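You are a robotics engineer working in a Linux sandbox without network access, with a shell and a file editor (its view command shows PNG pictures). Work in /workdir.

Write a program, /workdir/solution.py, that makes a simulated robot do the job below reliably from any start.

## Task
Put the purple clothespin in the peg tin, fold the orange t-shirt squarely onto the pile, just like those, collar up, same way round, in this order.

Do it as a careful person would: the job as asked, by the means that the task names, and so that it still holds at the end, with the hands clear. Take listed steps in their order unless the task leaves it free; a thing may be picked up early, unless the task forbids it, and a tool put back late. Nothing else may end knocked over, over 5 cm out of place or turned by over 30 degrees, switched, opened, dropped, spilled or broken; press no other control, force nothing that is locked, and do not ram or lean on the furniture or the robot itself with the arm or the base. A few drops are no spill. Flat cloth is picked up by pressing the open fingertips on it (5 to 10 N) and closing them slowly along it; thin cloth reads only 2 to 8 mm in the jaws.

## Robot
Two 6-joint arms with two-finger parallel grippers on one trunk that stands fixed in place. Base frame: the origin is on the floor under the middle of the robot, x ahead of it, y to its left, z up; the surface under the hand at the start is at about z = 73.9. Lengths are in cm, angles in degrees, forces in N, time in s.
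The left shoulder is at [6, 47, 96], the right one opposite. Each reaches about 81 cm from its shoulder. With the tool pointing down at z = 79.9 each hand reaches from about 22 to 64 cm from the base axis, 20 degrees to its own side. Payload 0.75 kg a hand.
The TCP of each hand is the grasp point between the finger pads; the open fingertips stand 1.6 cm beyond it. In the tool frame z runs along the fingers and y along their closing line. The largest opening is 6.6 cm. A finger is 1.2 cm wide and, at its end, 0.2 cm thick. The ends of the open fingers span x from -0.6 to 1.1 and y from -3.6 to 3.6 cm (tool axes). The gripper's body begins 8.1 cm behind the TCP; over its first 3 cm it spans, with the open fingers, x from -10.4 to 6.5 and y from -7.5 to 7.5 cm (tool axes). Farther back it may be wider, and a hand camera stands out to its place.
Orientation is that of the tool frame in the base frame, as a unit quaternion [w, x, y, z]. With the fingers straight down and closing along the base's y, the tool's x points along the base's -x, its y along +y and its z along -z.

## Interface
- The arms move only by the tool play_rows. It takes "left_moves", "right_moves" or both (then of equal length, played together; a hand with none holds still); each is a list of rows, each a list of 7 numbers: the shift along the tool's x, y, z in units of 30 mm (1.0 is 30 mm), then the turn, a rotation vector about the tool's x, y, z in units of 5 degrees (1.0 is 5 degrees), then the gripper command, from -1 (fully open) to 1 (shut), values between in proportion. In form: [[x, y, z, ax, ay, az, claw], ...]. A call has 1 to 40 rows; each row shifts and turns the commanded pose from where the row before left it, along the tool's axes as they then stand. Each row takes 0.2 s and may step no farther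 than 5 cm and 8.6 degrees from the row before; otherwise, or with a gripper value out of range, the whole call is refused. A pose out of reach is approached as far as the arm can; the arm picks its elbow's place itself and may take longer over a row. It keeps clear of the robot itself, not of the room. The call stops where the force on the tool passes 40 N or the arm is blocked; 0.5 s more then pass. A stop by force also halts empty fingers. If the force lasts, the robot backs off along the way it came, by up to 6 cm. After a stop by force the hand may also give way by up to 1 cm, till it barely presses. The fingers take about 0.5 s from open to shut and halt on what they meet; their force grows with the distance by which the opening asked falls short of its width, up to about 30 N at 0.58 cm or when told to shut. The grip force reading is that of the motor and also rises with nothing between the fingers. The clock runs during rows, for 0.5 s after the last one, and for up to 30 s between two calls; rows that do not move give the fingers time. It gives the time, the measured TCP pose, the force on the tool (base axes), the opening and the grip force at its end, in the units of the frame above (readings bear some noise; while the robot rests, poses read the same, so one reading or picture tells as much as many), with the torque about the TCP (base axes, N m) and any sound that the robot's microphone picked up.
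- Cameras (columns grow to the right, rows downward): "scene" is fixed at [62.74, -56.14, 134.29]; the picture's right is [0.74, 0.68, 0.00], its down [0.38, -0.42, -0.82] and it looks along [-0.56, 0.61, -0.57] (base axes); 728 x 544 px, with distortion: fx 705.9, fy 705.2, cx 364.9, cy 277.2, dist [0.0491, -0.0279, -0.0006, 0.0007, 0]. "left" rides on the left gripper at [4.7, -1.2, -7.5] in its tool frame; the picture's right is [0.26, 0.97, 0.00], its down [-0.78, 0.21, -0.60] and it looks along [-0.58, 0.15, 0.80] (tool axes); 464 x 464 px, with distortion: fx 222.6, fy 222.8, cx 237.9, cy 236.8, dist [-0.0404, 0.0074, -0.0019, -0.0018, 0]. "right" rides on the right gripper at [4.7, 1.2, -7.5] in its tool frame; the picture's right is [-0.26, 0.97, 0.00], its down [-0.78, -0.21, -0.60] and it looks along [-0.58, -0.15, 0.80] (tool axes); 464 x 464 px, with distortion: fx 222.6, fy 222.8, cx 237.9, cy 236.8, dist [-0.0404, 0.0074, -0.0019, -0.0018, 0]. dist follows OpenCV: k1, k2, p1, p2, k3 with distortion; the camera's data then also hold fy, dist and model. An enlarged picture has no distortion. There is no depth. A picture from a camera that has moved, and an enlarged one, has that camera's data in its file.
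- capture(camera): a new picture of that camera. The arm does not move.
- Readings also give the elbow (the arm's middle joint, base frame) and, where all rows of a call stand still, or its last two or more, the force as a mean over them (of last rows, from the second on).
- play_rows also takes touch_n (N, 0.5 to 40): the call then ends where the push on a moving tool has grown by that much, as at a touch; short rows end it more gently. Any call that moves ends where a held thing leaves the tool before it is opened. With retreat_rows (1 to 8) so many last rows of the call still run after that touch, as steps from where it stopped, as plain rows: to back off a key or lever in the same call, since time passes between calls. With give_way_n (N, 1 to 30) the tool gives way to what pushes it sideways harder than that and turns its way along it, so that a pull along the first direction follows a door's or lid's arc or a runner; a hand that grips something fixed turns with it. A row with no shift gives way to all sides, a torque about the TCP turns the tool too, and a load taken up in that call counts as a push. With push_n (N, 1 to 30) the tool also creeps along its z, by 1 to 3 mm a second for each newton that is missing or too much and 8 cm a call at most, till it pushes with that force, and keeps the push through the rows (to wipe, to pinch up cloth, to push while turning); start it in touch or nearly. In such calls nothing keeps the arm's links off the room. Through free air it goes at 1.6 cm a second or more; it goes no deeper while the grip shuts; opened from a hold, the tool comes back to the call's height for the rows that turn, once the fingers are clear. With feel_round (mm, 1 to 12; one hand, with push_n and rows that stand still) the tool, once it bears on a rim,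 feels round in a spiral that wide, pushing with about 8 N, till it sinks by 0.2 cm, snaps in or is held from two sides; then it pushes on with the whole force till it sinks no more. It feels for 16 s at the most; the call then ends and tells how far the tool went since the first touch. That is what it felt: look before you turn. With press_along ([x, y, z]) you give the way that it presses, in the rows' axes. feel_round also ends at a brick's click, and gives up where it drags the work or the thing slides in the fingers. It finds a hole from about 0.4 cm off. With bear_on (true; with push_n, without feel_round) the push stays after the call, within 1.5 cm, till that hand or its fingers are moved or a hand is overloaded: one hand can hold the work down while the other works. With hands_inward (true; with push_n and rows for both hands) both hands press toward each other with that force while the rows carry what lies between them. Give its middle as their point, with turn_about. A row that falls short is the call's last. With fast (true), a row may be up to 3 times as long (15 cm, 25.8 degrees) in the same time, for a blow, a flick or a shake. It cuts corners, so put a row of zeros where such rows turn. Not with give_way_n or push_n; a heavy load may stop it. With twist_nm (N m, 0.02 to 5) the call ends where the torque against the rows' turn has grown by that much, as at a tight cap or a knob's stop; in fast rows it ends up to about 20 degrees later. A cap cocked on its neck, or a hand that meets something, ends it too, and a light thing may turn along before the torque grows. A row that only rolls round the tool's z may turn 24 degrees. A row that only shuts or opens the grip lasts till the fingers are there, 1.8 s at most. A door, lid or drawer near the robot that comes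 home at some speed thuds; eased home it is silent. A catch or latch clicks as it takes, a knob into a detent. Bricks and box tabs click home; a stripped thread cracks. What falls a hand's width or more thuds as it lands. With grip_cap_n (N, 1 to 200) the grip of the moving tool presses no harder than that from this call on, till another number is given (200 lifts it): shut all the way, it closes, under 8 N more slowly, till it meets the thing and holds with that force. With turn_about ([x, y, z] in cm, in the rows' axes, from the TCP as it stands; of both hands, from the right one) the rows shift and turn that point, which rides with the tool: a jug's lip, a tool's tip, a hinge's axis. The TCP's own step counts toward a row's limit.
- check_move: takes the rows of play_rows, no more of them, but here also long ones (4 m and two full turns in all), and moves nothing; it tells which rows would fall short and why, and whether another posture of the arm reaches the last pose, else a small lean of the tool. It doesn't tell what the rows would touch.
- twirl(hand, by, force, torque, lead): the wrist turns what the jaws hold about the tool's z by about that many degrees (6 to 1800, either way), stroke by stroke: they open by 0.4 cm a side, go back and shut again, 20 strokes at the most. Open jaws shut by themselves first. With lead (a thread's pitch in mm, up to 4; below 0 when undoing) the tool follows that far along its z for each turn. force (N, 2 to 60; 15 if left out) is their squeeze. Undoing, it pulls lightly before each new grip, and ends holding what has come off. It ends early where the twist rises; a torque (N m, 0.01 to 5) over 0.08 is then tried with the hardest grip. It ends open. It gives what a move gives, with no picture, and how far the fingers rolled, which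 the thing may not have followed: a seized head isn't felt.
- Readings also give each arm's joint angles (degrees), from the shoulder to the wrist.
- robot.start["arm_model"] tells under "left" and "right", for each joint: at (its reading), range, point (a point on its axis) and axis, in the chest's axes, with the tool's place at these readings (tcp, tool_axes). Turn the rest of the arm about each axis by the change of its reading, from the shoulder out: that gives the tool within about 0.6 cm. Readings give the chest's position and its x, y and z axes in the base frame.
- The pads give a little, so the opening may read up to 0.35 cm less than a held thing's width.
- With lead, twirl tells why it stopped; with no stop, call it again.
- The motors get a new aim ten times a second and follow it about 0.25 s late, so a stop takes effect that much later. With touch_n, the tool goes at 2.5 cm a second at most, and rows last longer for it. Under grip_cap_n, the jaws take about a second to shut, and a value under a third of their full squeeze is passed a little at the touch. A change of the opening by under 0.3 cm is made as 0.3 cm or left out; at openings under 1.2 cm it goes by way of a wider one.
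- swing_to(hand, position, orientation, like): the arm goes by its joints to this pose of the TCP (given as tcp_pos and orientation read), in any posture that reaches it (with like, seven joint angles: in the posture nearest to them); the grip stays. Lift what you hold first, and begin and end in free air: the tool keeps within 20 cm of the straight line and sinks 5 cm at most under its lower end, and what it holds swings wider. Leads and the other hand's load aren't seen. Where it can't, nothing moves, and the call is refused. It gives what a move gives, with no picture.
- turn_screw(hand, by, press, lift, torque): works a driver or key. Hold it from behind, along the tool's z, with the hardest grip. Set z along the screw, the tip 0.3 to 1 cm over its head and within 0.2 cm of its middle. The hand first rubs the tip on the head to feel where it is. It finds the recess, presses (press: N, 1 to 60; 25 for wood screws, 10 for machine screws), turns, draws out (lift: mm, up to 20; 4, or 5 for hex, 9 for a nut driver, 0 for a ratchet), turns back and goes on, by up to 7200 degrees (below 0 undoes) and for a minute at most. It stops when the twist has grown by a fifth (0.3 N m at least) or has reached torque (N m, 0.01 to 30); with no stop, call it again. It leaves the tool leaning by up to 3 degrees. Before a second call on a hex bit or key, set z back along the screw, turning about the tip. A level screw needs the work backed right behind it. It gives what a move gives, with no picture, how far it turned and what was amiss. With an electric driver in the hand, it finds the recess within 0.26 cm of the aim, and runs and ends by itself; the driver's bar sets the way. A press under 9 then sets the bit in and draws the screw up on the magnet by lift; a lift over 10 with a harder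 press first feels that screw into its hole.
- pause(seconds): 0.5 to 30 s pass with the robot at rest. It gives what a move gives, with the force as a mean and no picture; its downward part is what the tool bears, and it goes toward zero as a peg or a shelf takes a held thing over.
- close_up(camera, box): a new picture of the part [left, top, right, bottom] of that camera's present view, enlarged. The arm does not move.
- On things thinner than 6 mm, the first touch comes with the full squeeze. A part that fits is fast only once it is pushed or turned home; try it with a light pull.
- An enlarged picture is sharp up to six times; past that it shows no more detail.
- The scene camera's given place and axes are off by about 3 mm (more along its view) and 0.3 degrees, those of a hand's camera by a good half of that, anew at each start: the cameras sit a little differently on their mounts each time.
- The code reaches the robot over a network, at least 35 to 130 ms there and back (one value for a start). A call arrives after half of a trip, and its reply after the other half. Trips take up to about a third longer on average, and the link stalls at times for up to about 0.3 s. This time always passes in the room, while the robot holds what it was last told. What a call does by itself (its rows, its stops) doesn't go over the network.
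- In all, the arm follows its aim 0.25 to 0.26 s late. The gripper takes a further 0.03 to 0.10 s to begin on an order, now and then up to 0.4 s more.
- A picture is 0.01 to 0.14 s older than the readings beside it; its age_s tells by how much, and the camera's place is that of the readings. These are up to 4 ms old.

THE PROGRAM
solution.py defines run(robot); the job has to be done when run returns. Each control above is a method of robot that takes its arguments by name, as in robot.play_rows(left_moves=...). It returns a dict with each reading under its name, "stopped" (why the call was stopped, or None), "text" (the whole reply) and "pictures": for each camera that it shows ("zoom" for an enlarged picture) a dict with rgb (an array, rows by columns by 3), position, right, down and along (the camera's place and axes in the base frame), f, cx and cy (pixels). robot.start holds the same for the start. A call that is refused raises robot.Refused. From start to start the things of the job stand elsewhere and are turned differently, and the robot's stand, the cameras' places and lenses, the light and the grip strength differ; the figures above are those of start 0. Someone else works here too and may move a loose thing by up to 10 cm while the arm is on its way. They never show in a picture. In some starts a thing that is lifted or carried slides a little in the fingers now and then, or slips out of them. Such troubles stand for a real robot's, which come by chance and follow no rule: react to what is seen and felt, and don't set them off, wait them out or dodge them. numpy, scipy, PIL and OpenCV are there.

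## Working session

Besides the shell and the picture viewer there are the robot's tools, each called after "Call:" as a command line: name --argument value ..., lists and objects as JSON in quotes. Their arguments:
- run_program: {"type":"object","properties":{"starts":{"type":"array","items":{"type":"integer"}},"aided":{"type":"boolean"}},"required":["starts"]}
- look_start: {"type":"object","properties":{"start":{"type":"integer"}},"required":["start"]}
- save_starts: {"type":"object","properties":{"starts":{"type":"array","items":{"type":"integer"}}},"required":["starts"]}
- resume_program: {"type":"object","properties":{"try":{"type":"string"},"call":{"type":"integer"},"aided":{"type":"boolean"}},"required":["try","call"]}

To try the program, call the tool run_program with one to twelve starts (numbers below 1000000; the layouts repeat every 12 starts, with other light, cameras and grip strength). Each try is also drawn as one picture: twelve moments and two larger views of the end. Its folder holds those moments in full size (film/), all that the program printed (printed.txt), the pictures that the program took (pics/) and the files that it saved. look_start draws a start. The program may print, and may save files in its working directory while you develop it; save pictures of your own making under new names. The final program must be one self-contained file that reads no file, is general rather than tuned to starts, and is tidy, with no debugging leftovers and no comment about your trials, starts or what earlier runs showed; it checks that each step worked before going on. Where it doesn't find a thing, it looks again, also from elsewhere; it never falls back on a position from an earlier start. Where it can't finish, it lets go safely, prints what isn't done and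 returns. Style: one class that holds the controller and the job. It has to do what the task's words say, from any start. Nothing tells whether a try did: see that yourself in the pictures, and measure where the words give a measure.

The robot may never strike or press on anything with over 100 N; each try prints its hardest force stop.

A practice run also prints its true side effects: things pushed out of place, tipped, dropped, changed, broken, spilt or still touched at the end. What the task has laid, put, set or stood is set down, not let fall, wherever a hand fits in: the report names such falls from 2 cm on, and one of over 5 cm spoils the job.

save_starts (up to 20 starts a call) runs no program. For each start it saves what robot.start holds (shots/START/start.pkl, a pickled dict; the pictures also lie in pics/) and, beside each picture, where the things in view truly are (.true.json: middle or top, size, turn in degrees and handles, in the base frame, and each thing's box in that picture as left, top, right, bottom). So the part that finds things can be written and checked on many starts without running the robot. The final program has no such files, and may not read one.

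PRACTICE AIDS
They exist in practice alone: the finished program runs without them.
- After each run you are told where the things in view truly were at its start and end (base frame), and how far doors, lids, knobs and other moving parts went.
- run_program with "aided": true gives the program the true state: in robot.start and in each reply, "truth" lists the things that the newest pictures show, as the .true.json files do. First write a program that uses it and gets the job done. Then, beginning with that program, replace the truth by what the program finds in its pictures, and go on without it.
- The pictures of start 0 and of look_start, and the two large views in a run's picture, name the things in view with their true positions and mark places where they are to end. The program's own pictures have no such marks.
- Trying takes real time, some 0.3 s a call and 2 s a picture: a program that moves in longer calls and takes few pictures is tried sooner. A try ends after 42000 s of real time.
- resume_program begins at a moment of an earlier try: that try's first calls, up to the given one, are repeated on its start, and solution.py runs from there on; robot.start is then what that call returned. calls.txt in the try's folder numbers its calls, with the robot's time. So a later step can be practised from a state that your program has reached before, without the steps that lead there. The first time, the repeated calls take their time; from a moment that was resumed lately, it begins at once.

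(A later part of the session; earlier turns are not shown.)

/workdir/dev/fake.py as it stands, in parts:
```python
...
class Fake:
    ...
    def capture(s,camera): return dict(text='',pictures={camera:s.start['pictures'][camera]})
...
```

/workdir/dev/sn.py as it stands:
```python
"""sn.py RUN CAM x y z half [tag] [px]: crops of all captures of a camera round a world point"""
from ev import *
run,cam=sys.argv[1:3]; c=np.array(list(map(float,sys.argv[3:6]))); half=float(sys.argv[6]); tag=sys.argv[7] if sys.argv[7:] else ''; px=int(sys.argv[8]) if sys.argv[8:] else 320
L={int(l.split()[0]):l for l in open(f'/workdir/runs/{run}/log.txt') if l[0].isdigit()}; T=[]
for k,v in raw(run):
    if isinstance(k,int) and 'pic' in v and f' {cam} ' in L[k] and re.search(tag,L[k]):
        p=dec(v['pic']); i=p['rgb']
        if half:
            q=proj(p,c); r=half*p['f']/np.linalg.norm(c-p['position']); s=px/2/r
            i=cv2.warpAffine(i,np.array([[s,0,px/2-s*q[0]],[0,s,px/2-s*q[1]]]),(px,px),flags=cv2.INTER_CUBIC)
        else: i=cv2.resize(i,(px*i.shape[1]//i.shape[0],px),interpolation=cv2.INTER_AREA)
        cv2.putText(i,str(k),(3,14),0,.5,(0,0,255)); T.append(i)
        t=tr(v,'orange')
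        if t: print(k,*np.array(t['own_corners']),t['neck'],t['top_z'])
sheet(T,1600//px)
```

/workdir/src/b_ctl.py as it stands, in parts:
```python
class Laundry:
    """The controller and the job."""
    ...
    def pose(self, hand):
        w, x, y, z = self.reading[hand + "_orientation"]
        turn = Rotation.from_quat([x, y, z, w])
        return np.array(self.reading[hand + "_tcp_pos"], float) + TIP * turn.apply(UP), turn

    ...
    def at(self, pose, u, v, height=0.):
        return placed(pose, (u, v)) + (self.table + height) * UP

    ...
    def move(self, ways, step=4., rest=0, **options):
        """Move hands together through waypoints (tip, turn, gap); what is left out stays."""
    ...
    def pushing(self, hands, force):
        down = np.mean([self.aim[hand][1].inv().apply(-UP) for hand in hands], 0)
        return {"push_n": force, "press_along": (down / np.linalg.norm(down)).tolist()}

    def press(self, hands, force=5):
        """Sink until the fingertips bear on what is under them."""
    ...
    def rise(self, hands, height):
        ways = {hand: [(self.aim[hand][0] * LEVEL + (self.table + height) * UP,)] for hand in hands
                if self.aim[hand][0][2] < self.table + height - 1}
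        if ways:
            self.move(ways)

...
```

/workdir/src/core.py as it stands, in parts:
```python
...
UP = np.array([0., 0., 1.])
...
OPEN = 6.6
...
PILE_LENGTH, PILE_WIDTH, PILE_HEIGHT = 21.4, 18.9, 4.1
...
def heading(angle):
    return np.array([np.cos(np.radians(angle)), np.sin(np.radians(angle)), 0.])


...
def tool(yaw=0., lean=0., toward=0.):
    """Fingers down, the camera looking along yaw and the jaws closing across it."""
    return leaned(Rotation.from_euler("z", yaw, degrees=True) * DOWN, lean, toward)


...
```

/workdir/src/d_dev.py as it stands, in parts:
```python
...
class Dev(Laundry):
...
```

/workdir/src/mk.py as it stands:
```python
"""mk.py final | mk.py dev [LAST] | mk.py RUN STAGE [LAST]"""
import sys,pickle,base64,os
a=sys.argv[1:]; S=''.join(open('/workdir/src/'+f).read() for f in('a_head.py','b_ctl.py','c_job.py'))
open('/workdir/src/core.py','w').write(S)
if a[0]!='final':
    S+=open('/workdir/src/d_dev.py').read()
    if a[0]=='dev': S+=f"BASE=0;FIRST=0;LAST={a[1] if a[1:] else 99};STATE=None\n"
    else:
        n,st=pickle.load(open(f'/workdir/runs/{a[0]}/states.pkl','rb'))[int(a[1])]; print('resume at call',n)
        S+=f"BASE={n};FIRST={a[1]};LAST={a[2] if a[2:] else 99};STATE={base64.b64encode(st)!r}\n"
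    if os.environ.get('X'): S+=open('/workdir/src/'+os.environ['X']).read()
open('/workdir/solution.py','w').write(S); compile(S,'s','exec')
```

```bash
cd /workdir && cat > src/x_t.py <<'E'
BASE = 194
def check_pile(s):
    hand = "right"; pile = s.pile; free = 1
    s.reading = s.robot.r.start; s.aim[hand] = s.pose(hand); s.gap[hand] = 0.
    snap = lambda: s.robot.capture(camera="scene")
    snap()
    tip, out = s.aim[hand][0], heading(pile[2] - 90 * free)
    s.move({hand: [(tip + (gap - 1) / 2 * out, None, gap) for gap in (2, 3.5, 5)] + [(tip + 2 * out + 7 * UP,)]}, step=1.2)
    snap()
    for u in (0,):
        spot = s.at(pile, u, -7, PILE_HEIGHT)
        s.move({hand: [(spot + 8 * UP, tool(pile[2] - 90), 4.), (spot + 4 * UP,)]}); snap()
        s.press([hand], 4); snap()
        s.rise([hand], 13); snap()
    Laundry.check_pile(s)
    spot = s.at(s.packet, 0, 0, PILE_HEIGHT)
    s.move({hand: [(spot + 8 * UP, tool(pile[2]), OPEN), (spot + 3.5 * UP,)]})
    s.press([hand], 4); snap()
    s.move({hand: [(s.aim[hand][0] - 1.5 * heading(pile[2]), tool(pile[2] - 8))]}, step=.5, **s.pushing([hand], 3)); snap()
    Laundry.check_pile(s); snap()
Dev.check_pile = check_pile
E
X=x_t.py python3 src/mk.py 030_start7 6
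```

```text
resume at call 195
```

Call:
resume_program --try "030_start7" --call 194 --aided true

```text
start 7: the program ran to its end; ended at 270 s after 33 calls; force stops 0; side effects: none; picture: runs/031_start7/film.png
truly, at the start (base frame, cm): purple clothespin middle [34.4, 32.3, 73.5], turned 114.0 degrees; peg tin top [26.0, -37.4, 73.5], turned 167.0 degrees; orange t-shirt middle [43.0, 0.4, 73.3], its own corners (two of the hem, then the upper outer ends) [[19.7, -16.0, 73.2], [20.1, 17.3, 73.3], [54.8, 25.5, 73.3], [54.2, -25.0, 73.3]], the middle of its top edge [63.3, 0.2, 73.2], 100% lying open; peg tin middle [26.0, -37.4, 75.1], turned -103.0 degrees; folded child t-shirt middle [48.7, -42.5, 76.2], turned -93.0 degrees; folded child t-shirt middle [48.5, -42.4, 74.0], turned -95.0 degrees; clothespin jaw middle [35.1, 32.8, 73.5], turned to -0.0 degrees (shut 0.0, open 14.0)
truly, at the end (base frame, cm): purple clothespin middle [25.5, -37.1, 73.9], turned -176.0 degrees; orange t-shirt middle [48.9, -42.5, 78.5], its own corners (two of the hem, then the upper outer ends) [[58.9, -38.5, 78.7], [57.3, -47.0, 77.7], [48.2, -40.4, 77.7], [52.5, -48.3, 79.9]], the middle of its top edge [58.9, -43.0, 77.7], 25% lying open; folded child t-shirt middle [48.7, -42.5, 76.2], turned -93.0 degrees; folded child t-shirt middle [48.5, -42.4, 74.0], turned -95.0 degrees; peg tin middle [26.0, -37.4, 75.1], turned -103.0 degrees; clothespin jaw middle [25.4, -36.3, 73.9], turned to -0.0 degrees (shut 0.0, open 14.0); rag carton middle [63.3, -71.3, 79.0], turned -85.0 degrees; mending carton middle [63.0, 56.7, 79.0], turned -95.0 degrees
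truly, parts that move: clothespin jaw turns from 0 (shut) to 14 (open) degrees: -0 at the start, -0 to -0 on the way, -0 at the end
```

```bash
cd /workdir && sed 's/own.*neck/neck/' runs/031_start7/log.txt | grep -v " t=$\|TRUE p" | cut -c1-220; cd dev; python3 sn.py 031_start7 scene 49 -42 79 19 "" 400
```

```text
STAGE 6 check_pile call 194 table 73.45 squint [ 1.4 -0.4 4.8] [-5. -1.4 2.1] w=0
TRUE orange t-shirt mid [49.2, -42.3, 78.7] neck [59.4, -42.7, 78.0] top 83.9 Q [[ 41.7 -51. 78.6] [ 57.8 -50.8 79.2] [ 59.2 -32.3 77.5] [ 39.6 -34.5 79.4]]
TRUE folded child t-shirt [48.7, -42.5, 76.2] -93.0
TRUE folded child t-shirt [48.5, -42.4, 74.0] -95.0
TRUE rag carton [63.3, -71.3, 79.0] -85.0
TRUE mending carton [63.0, 56.7, 79.0] -95.0
196 check_pile t=238.4 | r [ 48.1 -49.2 84.5] d=[-1. -0.2 -1.6] l=5 F=[-1 0 -1] g=4.98/0
TRUE orange t-shirt mid [49.2, -42.4, 78.7] neck [59.3, -42.5, 77.7] top 82.7 Q [[ 40.8 -51.2 79.1] [ 59.3 -50.4 78.7] [ 59.2 -32.3 77.4] [ 39.4 -34.2 78.7]]
198 check_pile t=241.5 | r [ 47.5 -50.1 82.6] d=[-0.4 -0.5 1. ] l=0 F=[0 0 2] g=3.98/0
TRUE orange t-shirt mid [49.2, -42.4, 78.7] neck [59.3, -42.5, 77.7] top 82.5 Q [[ 40.8 -51.2 79.1] [ 59.3 -50.4 78.7] [ 59.2 -32.3 77.4] [ 39.4 -34.2 78.7]]
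TRUE orange t-shirt mid [49.2, -42.4, 78.7] neck [59.3, -42.5, 77.7] top 82.4 Q [[ 40.8 -51.2 79.1] [ 59.3 -50.4 78.7] [ 59.2 -32.3 77.4] [ 39.4 -34.2 78.7]]
200 press<check_pile t=243.1 | r [ 47.5 -50.1 81.5] d=[-0.4 -0.5 -0.9] l=0 F=[1 0 1] g=3.98/0
TRUE orange t-shirt mid [49.2, -42.4, 78.6] neck [59.3, -42.5, 77.8] top 81.8 Q [[ 40.8 -51.2 79.1] [ 59.4 -50.4 78.8] [ 59.2 -32.3 77.4] [ 39.4 -34.2 78.7]]
201 press<check_pile t=244.3 | r [ 47.5 -50. 80.7] d=[-0.4 -0.4 -0.4] l=0 F=[0 0 2] g=3.98/0
TRUE orange t-shirt mid [49.2, -42.4, 78.6] neck [59.3, -42.6, 77.8] top 81.4 Q [[ 40.7 -51.2 79. ] [ 59.3 -50.4 78.8] [ 59.2 -32.3 77.4] [ 39.4 -34.2 78.7]]
202 press<check_pile t=245.4 | r [ 47.5 -50.1 80.2] d=[-0.4 -0.4 -0.1] l=0 F=[1 0 2] g=3.98/0
TRUE orange t-shirt mid [49.2, -42.4, 78.6] neck [59.3, -42.6, 77.8] top 81.2 Q [[ 40.7 -51.2 78.9] [ 59.3 -50.5 78.8] [ 59.2 -32.3 77.4] [ 39.4 -34.2 78.7]]
203 press<check_pile t=246.6 | r [ 47.5 -50.1 79.6] d=[-0.4 -0.5 -0.2] l=0 F=[1 0 1] g=3.98/0
TRUE orange t-shirt mid [49.2, -42.4, 78.5] neck [59.3, -42.6, 77.9] top 81.1 Q [[ 40.6 -51.2 78.8] [ 59.3 -50.5 78.8] [ 59.2 -32.3 77.4] [ 39.4 -34.2 78.7]]
204 press<check_pile t=247.8 | r [ 47.5 -50.1 79. ] d=[-0.3 -0.5 -0.2] l=0 F=[0 0 1] g=3.98/0
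TRUE orange t-shirt mid [49.2, -42.4, 78.5] neck [59.3, -42.6, 77.9] top 81.0 Q [[ 40.7 -51.2 78.7] [ 59.3 -50.6 78.7] [ 59.2 -32.3 77.4] [ 39.4 -34.2 78.7]]
205 press<check_pile t=248.9 | r [ 47.5 -50.1 78.5] d=[-0.3 -0.4 -0.1] l=0 F=[-1 -1 3] g=3.98/0
TRUE orange t-shirt mid [49.2, -42.4, 78.4] neck [59.2, -42.7, 78.0] top 81.0 Q [[ 40.7 -51.2 78.7] [ 59. -50.8 78.5] [ 59.3 -32.3 77.4] [ 39.4 -34.2 78.8]]
206 press<check_pile t=250.1 | r [ 47.6 -50.1 78.3] d=[-0.3 -0.5 0.2] l=0 F=[ 0 -1 4] g=3.98/0
TRUE orange t-shirt mid [49.2, -42.4, 78.4] neck [59.2, -42.7, 78.0] top 80.9 Q [[ 40.8 -51.2 78.7] [ 59. -50.8 78.5] [ 59.3 -32.3 77.4] [ 39.4 -34.2 78.8]]
207 press<check_pile t=251.2 | r [ 47.6 -50.1 78.2] d=[-0.2 -0.5 0.3] l=0 F=[-1 -1 5] g=3.98/0
209 rise<check_pile t=252.5 | r [ 46.9 -49.9 85.3] d=[-1. -0.3 -1.2] l=2 F=[ 0 0 -1] g=3.98/0
TRUE orange t-shirt mid [49.2, -42.4, 78.5] neck [59.2, -42.6, 77.9] top 81.0 Q [[ 40.5 -51.2 78.6] [ 59.1 -50.8 78.5] [ 59.3 -32.3 77.4] [ 39.4 -34.2 78.6]]
211 rise<look_down t=253.3 | r [ 47. -49.9 86.8] d=[-0.9 -0.3 -0.6] l=2 F=[ 1 0 -1] g=3.98/0
212 look_down<check_pile t=256.7 | r [ 44.5 -43. 97.2] d=[-0.5 -0.5 -0.3] l=14 F=[-1 0 -1] g=6.58/0
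FIT shirt [ 49.1 -42.5 1.5 18.9 18.5] cov 0.95 out 0.00 guess [ 48. -42.6 -1.4]
214 check_pile t=258.6 | r [ 48.7 -43.1 81.9] d=[-0.4 -0.6 0.8] l=1 F=[0 0 1] g=6.58/0
215 press<check_pile t=260.2 | r [ 48.7 -43.1 80.6] d=[-0.4 -0.6 -1.1] l=1 F=[ 1 -1 1] g=6.58/0
216 press<check_pile t=261.3 | r [ 48.8 -43.1 80.1] d=[-0.3 -0.6 -0.1] l=0 F=[0 0 1] g=6.58/0
TRUE orange t-shirt mid [49.2, -42.4, 78.5] neck [59.2, -42.6, 77.9] top 81.0 Q [[ 40.5 -51.2 78.6] [ 59.1 -50.8 78.6] [ 59.3 -32.3 77.4] [ 39.3 -34.2 78.6]]
217 press<check_pile t=262.5 | r [ 48.7 -43.1 79.4] d=[-0.4 -0.6 -0.3] l=1 F=[0 0 1] g=6.58/0
TRUE orange t-shirt mid [49.2, -42.4, 78.5] neck [59.2, -42.6, 77.9] top 81.0 Q [[ 40.5 -51.2 78.5] [ 59.1 -50.8 78.6] [ 59.3 -32.3 77.4] [ 39.3 -34.2 78.6]]
218 press<check_pile t=263.6 | r [ 48.8 -43.1 78.8] d=[-0.3 -0.6 -0.2] l=0 F=[1 0 3] g=6.58/0
TRUE orange t-shirt mid [49.2, -42.4, 78.4] neck [59.3, -42.6, 77.9] top 80.9 Q [[ 40.6 -51.2 78.6] [ 59.1 -50.8 78.7] [ 59.3 -32.3 77.4] [ 39.4 -34.2 78.6]]
219 press<check_pile t=264.8 | r [ 48.8 -43.1 78.5] d=[-0.3 -0.6 0.2] l=0 F=[ 0 -1 3] g=6.58/0
TRUE orange t-shirt mid [49.2, -42.4, 78.4] neck [59.3, -42.6, 77.9] top 80.9 Q [[ 40.6 -51.2 78.6] [ 59.1 -50.8 78.7] [ 59.3 -32.3 77.4] [ 39.4 -34.2 78.7]]
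220 press<check_pile t=266.0 | r [ 48.8 -43.1 78.5] d=[-0.3 -0.6 0.3] l=0 F=[0 0 5] g=6.57/0
222 check_pile t=267.4 | r [ 47.6 -43.2 78.3] d=[ 0. -0.7 0.2] l=0 F=[ 4 -2 4] g=6.58/0
TRUE orange t-shirt mid [48.9, -42.5, 78.4] neck [58.7, -43.1, 77.8] top 81.3 Q [[ 40.4 -51.3 78.3] [ 58.5 -50.7 80.4] [ 59.2 -32.3 77.4] [ 39.3 -34. 78.4]]
TRUE orange t-shirt mid [48.9, -42.5, 78.4] neck [58.7, -43.1, 77.8] top 81.3 Q [[ 40.4 -51.3 78.3] [ 58.5 -50.7 80.4] [ 59.2 -32.3 77.4] [ 39.3 -34. 78.4]]
224 rise<look_down t=268.6 | r [ 46.6 -43.3 86.5] d=[-1. -0.8 -0.9] l=3 F=[ 0 0 -2] g=6.58/0
TRUE orange t-shirt mid [48.9, -42.5, 78.5] neck [58.9, -43.0, 77.7] top 81.2 Q [[ 40.4 -51.3 78.3] [ 58.8 -50.8 79.8] [ 59.2 -32.3 77.4] [ 39.2 -34. 78.3]]
225 look_down<check_pile t=270.2 | r [ 44.2 -42.8 97.1] d=[-0.8 -0.3 -0.3] l=14 F=[1 0 0] g=6.58/0
FIT shirt [ 49. -42.6 1.7 19.2 18.5] cov 0.90 out 0.00 guess [ 48. -42.6 -1.4]
195 [ 59.1 -38.1  78.5] [ 57.1 -47.1  77.7] [ 48.3 -40.6  77.9] [ 52.8 -47.1  80.9] [59.4, -42.7, 78.0] 83.9
197 [ 59.2 -38.   78.4] [ 57.3 -46.9  77.5] [ 48.3 -40.4  77.9] [ 53.  -48.   80.5] [59.3, -42.5, 77.7] 82.7
199 [ 59.2 -38.   78.4] [ 57.3 -46.9  77.5] [ 48.3 -40.4  77.9] [ 53.  -48.   80.5] [59.3, -42.5, 77.7] 82.4
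208 [ 59.1 -38.1  78.5] [ 57.2 -47.   77.6] [ 48.3 -40.4  77.9] [ 52.8 -48.3  79.8] [59.2, -42.7, 78.0] 80.9
210 [ 59.1 -38.   78.5] [ 57.3 -47.   77.6] [ 48.3 -40.4  77.9] [ 52.8 -48.2  80.1] [59.2, -42.6, 77.9] 81.0
221 [ 59.1 -38.   78.5] [ 57.3 -47.   77.7] [ 48.2 -40.4  77.5] [ 52.8 -48.2  80. ] [59.3, -42.6, 77.9] 80.9
223 [ 58.8 -38.6  78.8] [ 57.4 -47.1  77.9] [ 48.2 -40.4  77.4] [ 52.3 -48.2  79.9] [58.7, -43.1, 77.8] 81.3
227 [ 58.9 -38.5  78.7] [ 57.3 -47.   77.7] [ 48.2 -40.4  77.7] [ 52.5 -48.3  79.9] [58.9, -43.0, 77.7] 81.2
```

View /workdir/pics/a.png

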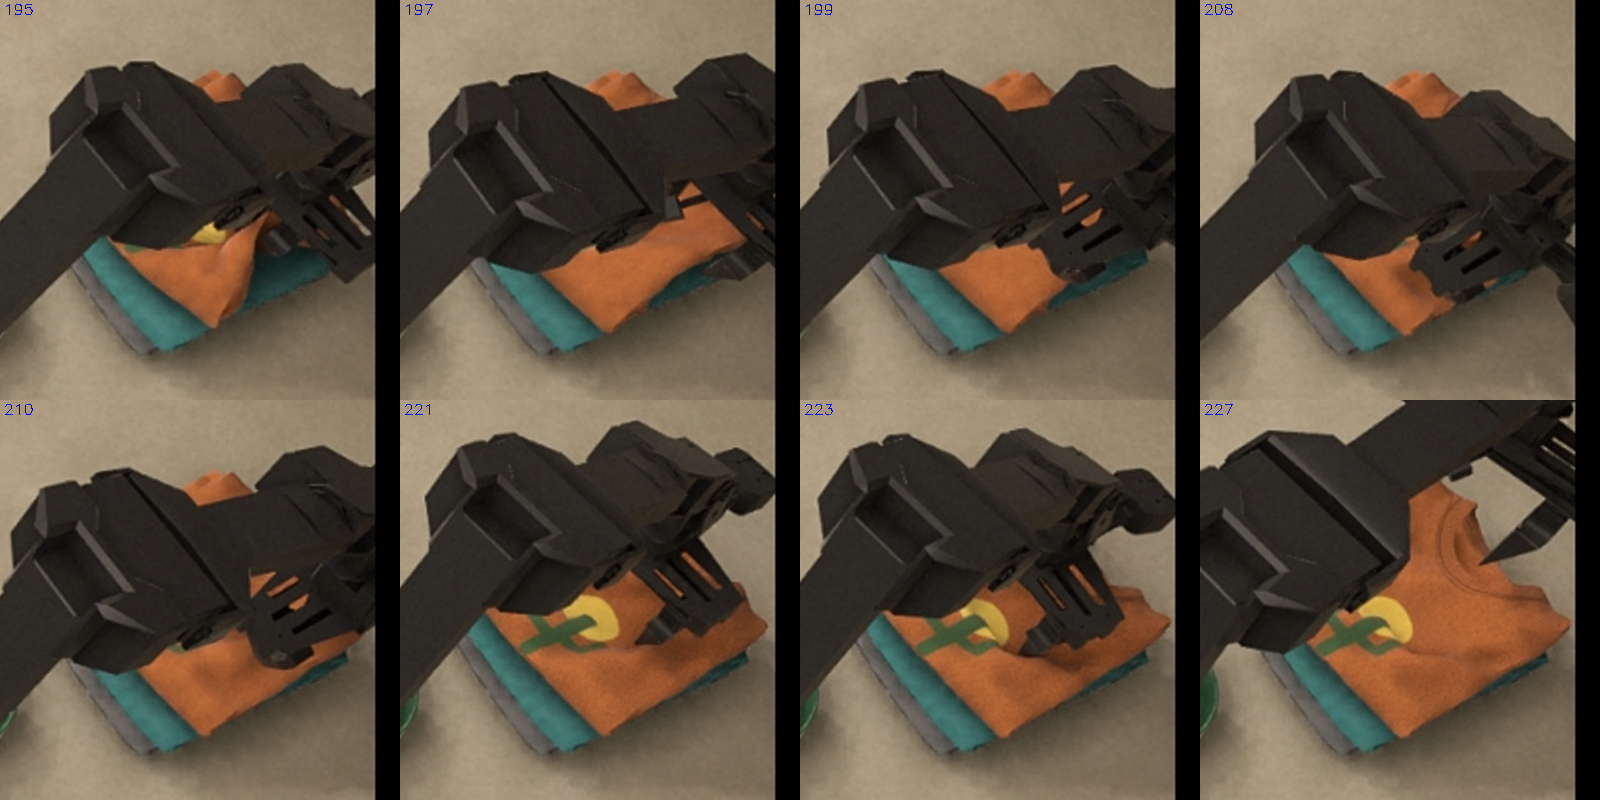

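```bash
cd /workdir && cat > src/x_t.py <<'E'
BASE = 194
def check_pile(s):
    hand = "right"; pile = s.pile; free = 1
    s.reading = s.robot.r.start; s.aim[hand] = s.pose(hand); s.gap[hand] = 0.
    snap = lambda: s.robot.capture(camera="scene")
    tip, out = s.aim[hand][0], heading(pile[2] - 90 * free)
    s.move({hand: [(tip + (gap - 1) / 2 * out, None, gap) for gap in (2, 3.5, 5)] + [(tip + 2 * out + 7 * UP,)]}, step=1.2)
    for u, v in ((0, -6), (4.5, -6), (-4.5, -6), (-7.5, 0), (0, 5), (5, 5)):
        spot = s.at(pile, u, v, PILE_HEIGHT)
        s.move({hand: [(spot + 7.5 * UP, tool(pile[2]), 2.5), (spot + .8 * UP,), (spot + .8 * UP,), (spot + 6.5 * UP,)]}, step=1.5)
    Laundry.check_pile(s)
    s.move({hand: [(np.array([30, -20, 100.]),)]}); snap()
Dev.check_pile = check_pile
E
X=x_t.py python3 src/mk.py 030_start7 6
```

```text
resume at call 195
```

Call:
resume_program --try "030_start7" --call 194 --aided true

```text
start 7: the program ran to its end; ended at 264 s after 12 calls; force stops 0; side effects: none; picture: runs/032_start7/film.png
truly, at the start (base frame, cm): purple clothespin middle [34.4, 32.3, 73.5], turned 114.0 degrees; peg tin top [26.0, -37.4, 73.5], turned 167.0 degrees; orange t-shirt middle [43.0, 0.4, 73.3], its own corners (two of the hem, then the upper outer ends) [[19.7, -16.0, 73.2], [20.1, 17.3, 73.3], [54.8, 25.5, 73.3], [54.2, -25.0, 73.3]], the middle of its top edge [63.3, 0.2, 73.2], 100% lying open; peg tin middle [26.0, -37.4, 75.1], turned -103.0 degrees; folded child t-shirt middle [48.7, -42.5, 76.2], turned -93.0 degrees; folded child t-shirt middle [48.5, -42.4, 74.0], turned -95.0 degrees; clothespin jaw middle [35.1, 32.8, 73.5], turned to -0.0 degrees (shut 0.0, open 14.0)
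truly, at the end (base frame, cm): purple clothespin middle [25.5, -37.1, 73.9], turned -176.0 degrees; peg tin top [26.0, -37.4, 73.5], turned 167.0 degrees; orange t-shirt middle [49.1, -42.5, 78.5], its own corners (two of the hem, then the upper outer ends) [[59.1, -38.1, 78.5], [57.3, -47.0, 77.6], [48.3, -40.4, 77.8], [52.7, -48.3, 79.9]], the middle of its top edge [59.2, -42.7, 77.9], 26% lying open; clothespin jaw middle [25.4, -36.3, 73.9], turned to -0.0 degrees (shut 0.0, open 14.0); peg tin middle [26.0, -37.4, 75.1], turned -103.0 degrees; folded child t-shirt middle [48.7, -42.5, 76.2], turned -93.0 degrees; folded child t-shirt middle [48.5, -42.4, 74.0], turned -95.0 degrees; mending carton middle [63.0, 56.7, 79.0], turned -95.0 degrees
truly, parts that move: clothespin jaw turns from 0 (shut) to 14 (open) degrees: -0 at the start, -0 to -0 on the way, -0 at the end
```

```bash
cd /workdir && sed 's/own.*neck/neck/' runs/032_start7/log.txt | grep -v " t=$\|TRUE [pfrm]" | cut -c1-220; cd dev; python3 sn.py 032_start7 scene 49 -42 79 19 "" 500; cp ../pics/a.png ../pics/b.png; python3 ev.py 032; python3 -c "
import cv2,numpy as np
a=cv2.imread('../pics/a.png')[:,:400];b=cv2.imread('../pics/b.png')[:,:500];cv2.imwrite('../pics/a.png',np.hstack([cv2.resize(a,(500,500)),b]))"
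```

```text
STAGE 6 check_pile call 194 table 73.45 squint [ 1.4 -0.4 4.8] [-5. -1.4 2.1] w=0
195 check_pile t=238.4 | r [ 48.1 -49.3 84.5] d=[-1. -0.3 -1.6] l=5 F=[-1 0 -1] g=4.98/0
TRUE orange t-shirt mid [49.2, -42.4, 78.7] neck [59.3, -42.6, 77.8] top 82.7 Q [[ 40.8 -51.2 79.1] [ 59.2 -50.5 78.6] [ 59.2 -32.3 77.4] [ 39.4 -34.2 78.7]]
196 check_pile t=241.1 | r [ 46.9 -49.3 83.6] d=[-1. -0.7 -0.5] l=2 F=[0 0 0] g=2.48/0
TRUE orange t-shirt mid [49.1, -42.4, 78.6] neck [59.2, -42.6, 77.8] top 81.4 Q [[ 40.5 -51.2 78.8] [ 59. -50.8 78.8] [ 59.2 -32.3 77.4] [ 39.3 -34.2 78.6]]
197 check_pile t=244.5 | r [ 51.6 -49.4 83.3] d=[-0.8 -0.7 -0.7] l=3 F=[ 1 0 -2] g=2.48/0
TRUE orange t-shirt mid [49.2, -42.5, 78.5] neck [59.2, -42.7, 77.9] top 80.9 Q [[ 40.5 -51.2 78.8] [ 59.2 -50.8 78.9] [ 59.3 -32.3 77.4] [ 39.3 -34.2 78.6]]
198 check_pile t=248.5 | r [ 42.3 -49. 83.8] d=[-1. -0.5 -0.2] l=2 F=[-1 0 -1] g=2.48/0
TRUE orange t-shirt mid [49.1, -42.5, 78.5] neck [59.2, -42.7, 77.9] top 80.9 Q [[ 40.3 -51.2 78.3] [ 59.2 -50.8 78.9] [ 59.3 -32.3 77.4] [ 39.3 -34.2 78.6]]
199 check_pile t=252.0 | r [ 39.6 -43.1 83.9] d=[-0.9 -0.7 -0.1] l=2 F=[ 0 0 -2] g=2.48/0
200 check_pile t=256.0 | r [ 47.5 -38.4 83.6] d=[-0.7 -0.8 -0.5] l=2 F=[ 0 0 -1] g=2.48/0
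TRUE orange t-shirt mid [49.1, -42.5, 78.5] neck [59.2, -42.7, 77.9] top 80.9 Q [[ 40.3 -51.2 78.3] [ 59.2 -50.8 78.9] [ 59.3 -32.3 77.4] [ 39.3 -34.2 78.6]]
201 check_pile t=259.4 | r [ 52.2 -38.4 83.2] d=[-0.9 -0.7 -0.9] l=3 F=[ 0 0 -1] g=2.48/0
202 rise<look_down t=260.1 | r [ 52.5 -38.4 87.1] d=[-0.7 -0.7 -0.4] l=3 F=[0 0 0] g=2.48/0
203 look_down<check_pile t=261.7 | r [ 45.1 -42.6 97.7] d=[ 0.1 -0.1 0.2] l=13 F=[3 0 0] g=6.57/0
FIT shirt [ 49. -42.6 0.9 19. 18.7] cov 0.95 out 0.00 guess [ 48. -42.6 -1.4]
205 check_pile t=263.8 | r [ 30.4 -20.7 100.7] d=[ 0.4 -0.7 0.7] l=13 F=[-2 -2 -1] g=6.57/0
206 [ 59.1 -38.1  78.5] [ 57.3 -47.   77.6] [ 48.3 -40.4  77.8] [ 52.7 -48.3  79.9] [59.2, -42.7, 77.9] 80.9
start7 mid [0.4 0.  1.3] neck [10.5  0.3] top 3.7 Q [-7.9 -9.1] [10.9 -7.7] [10.1 10.7] [-9.8  7.8]
```

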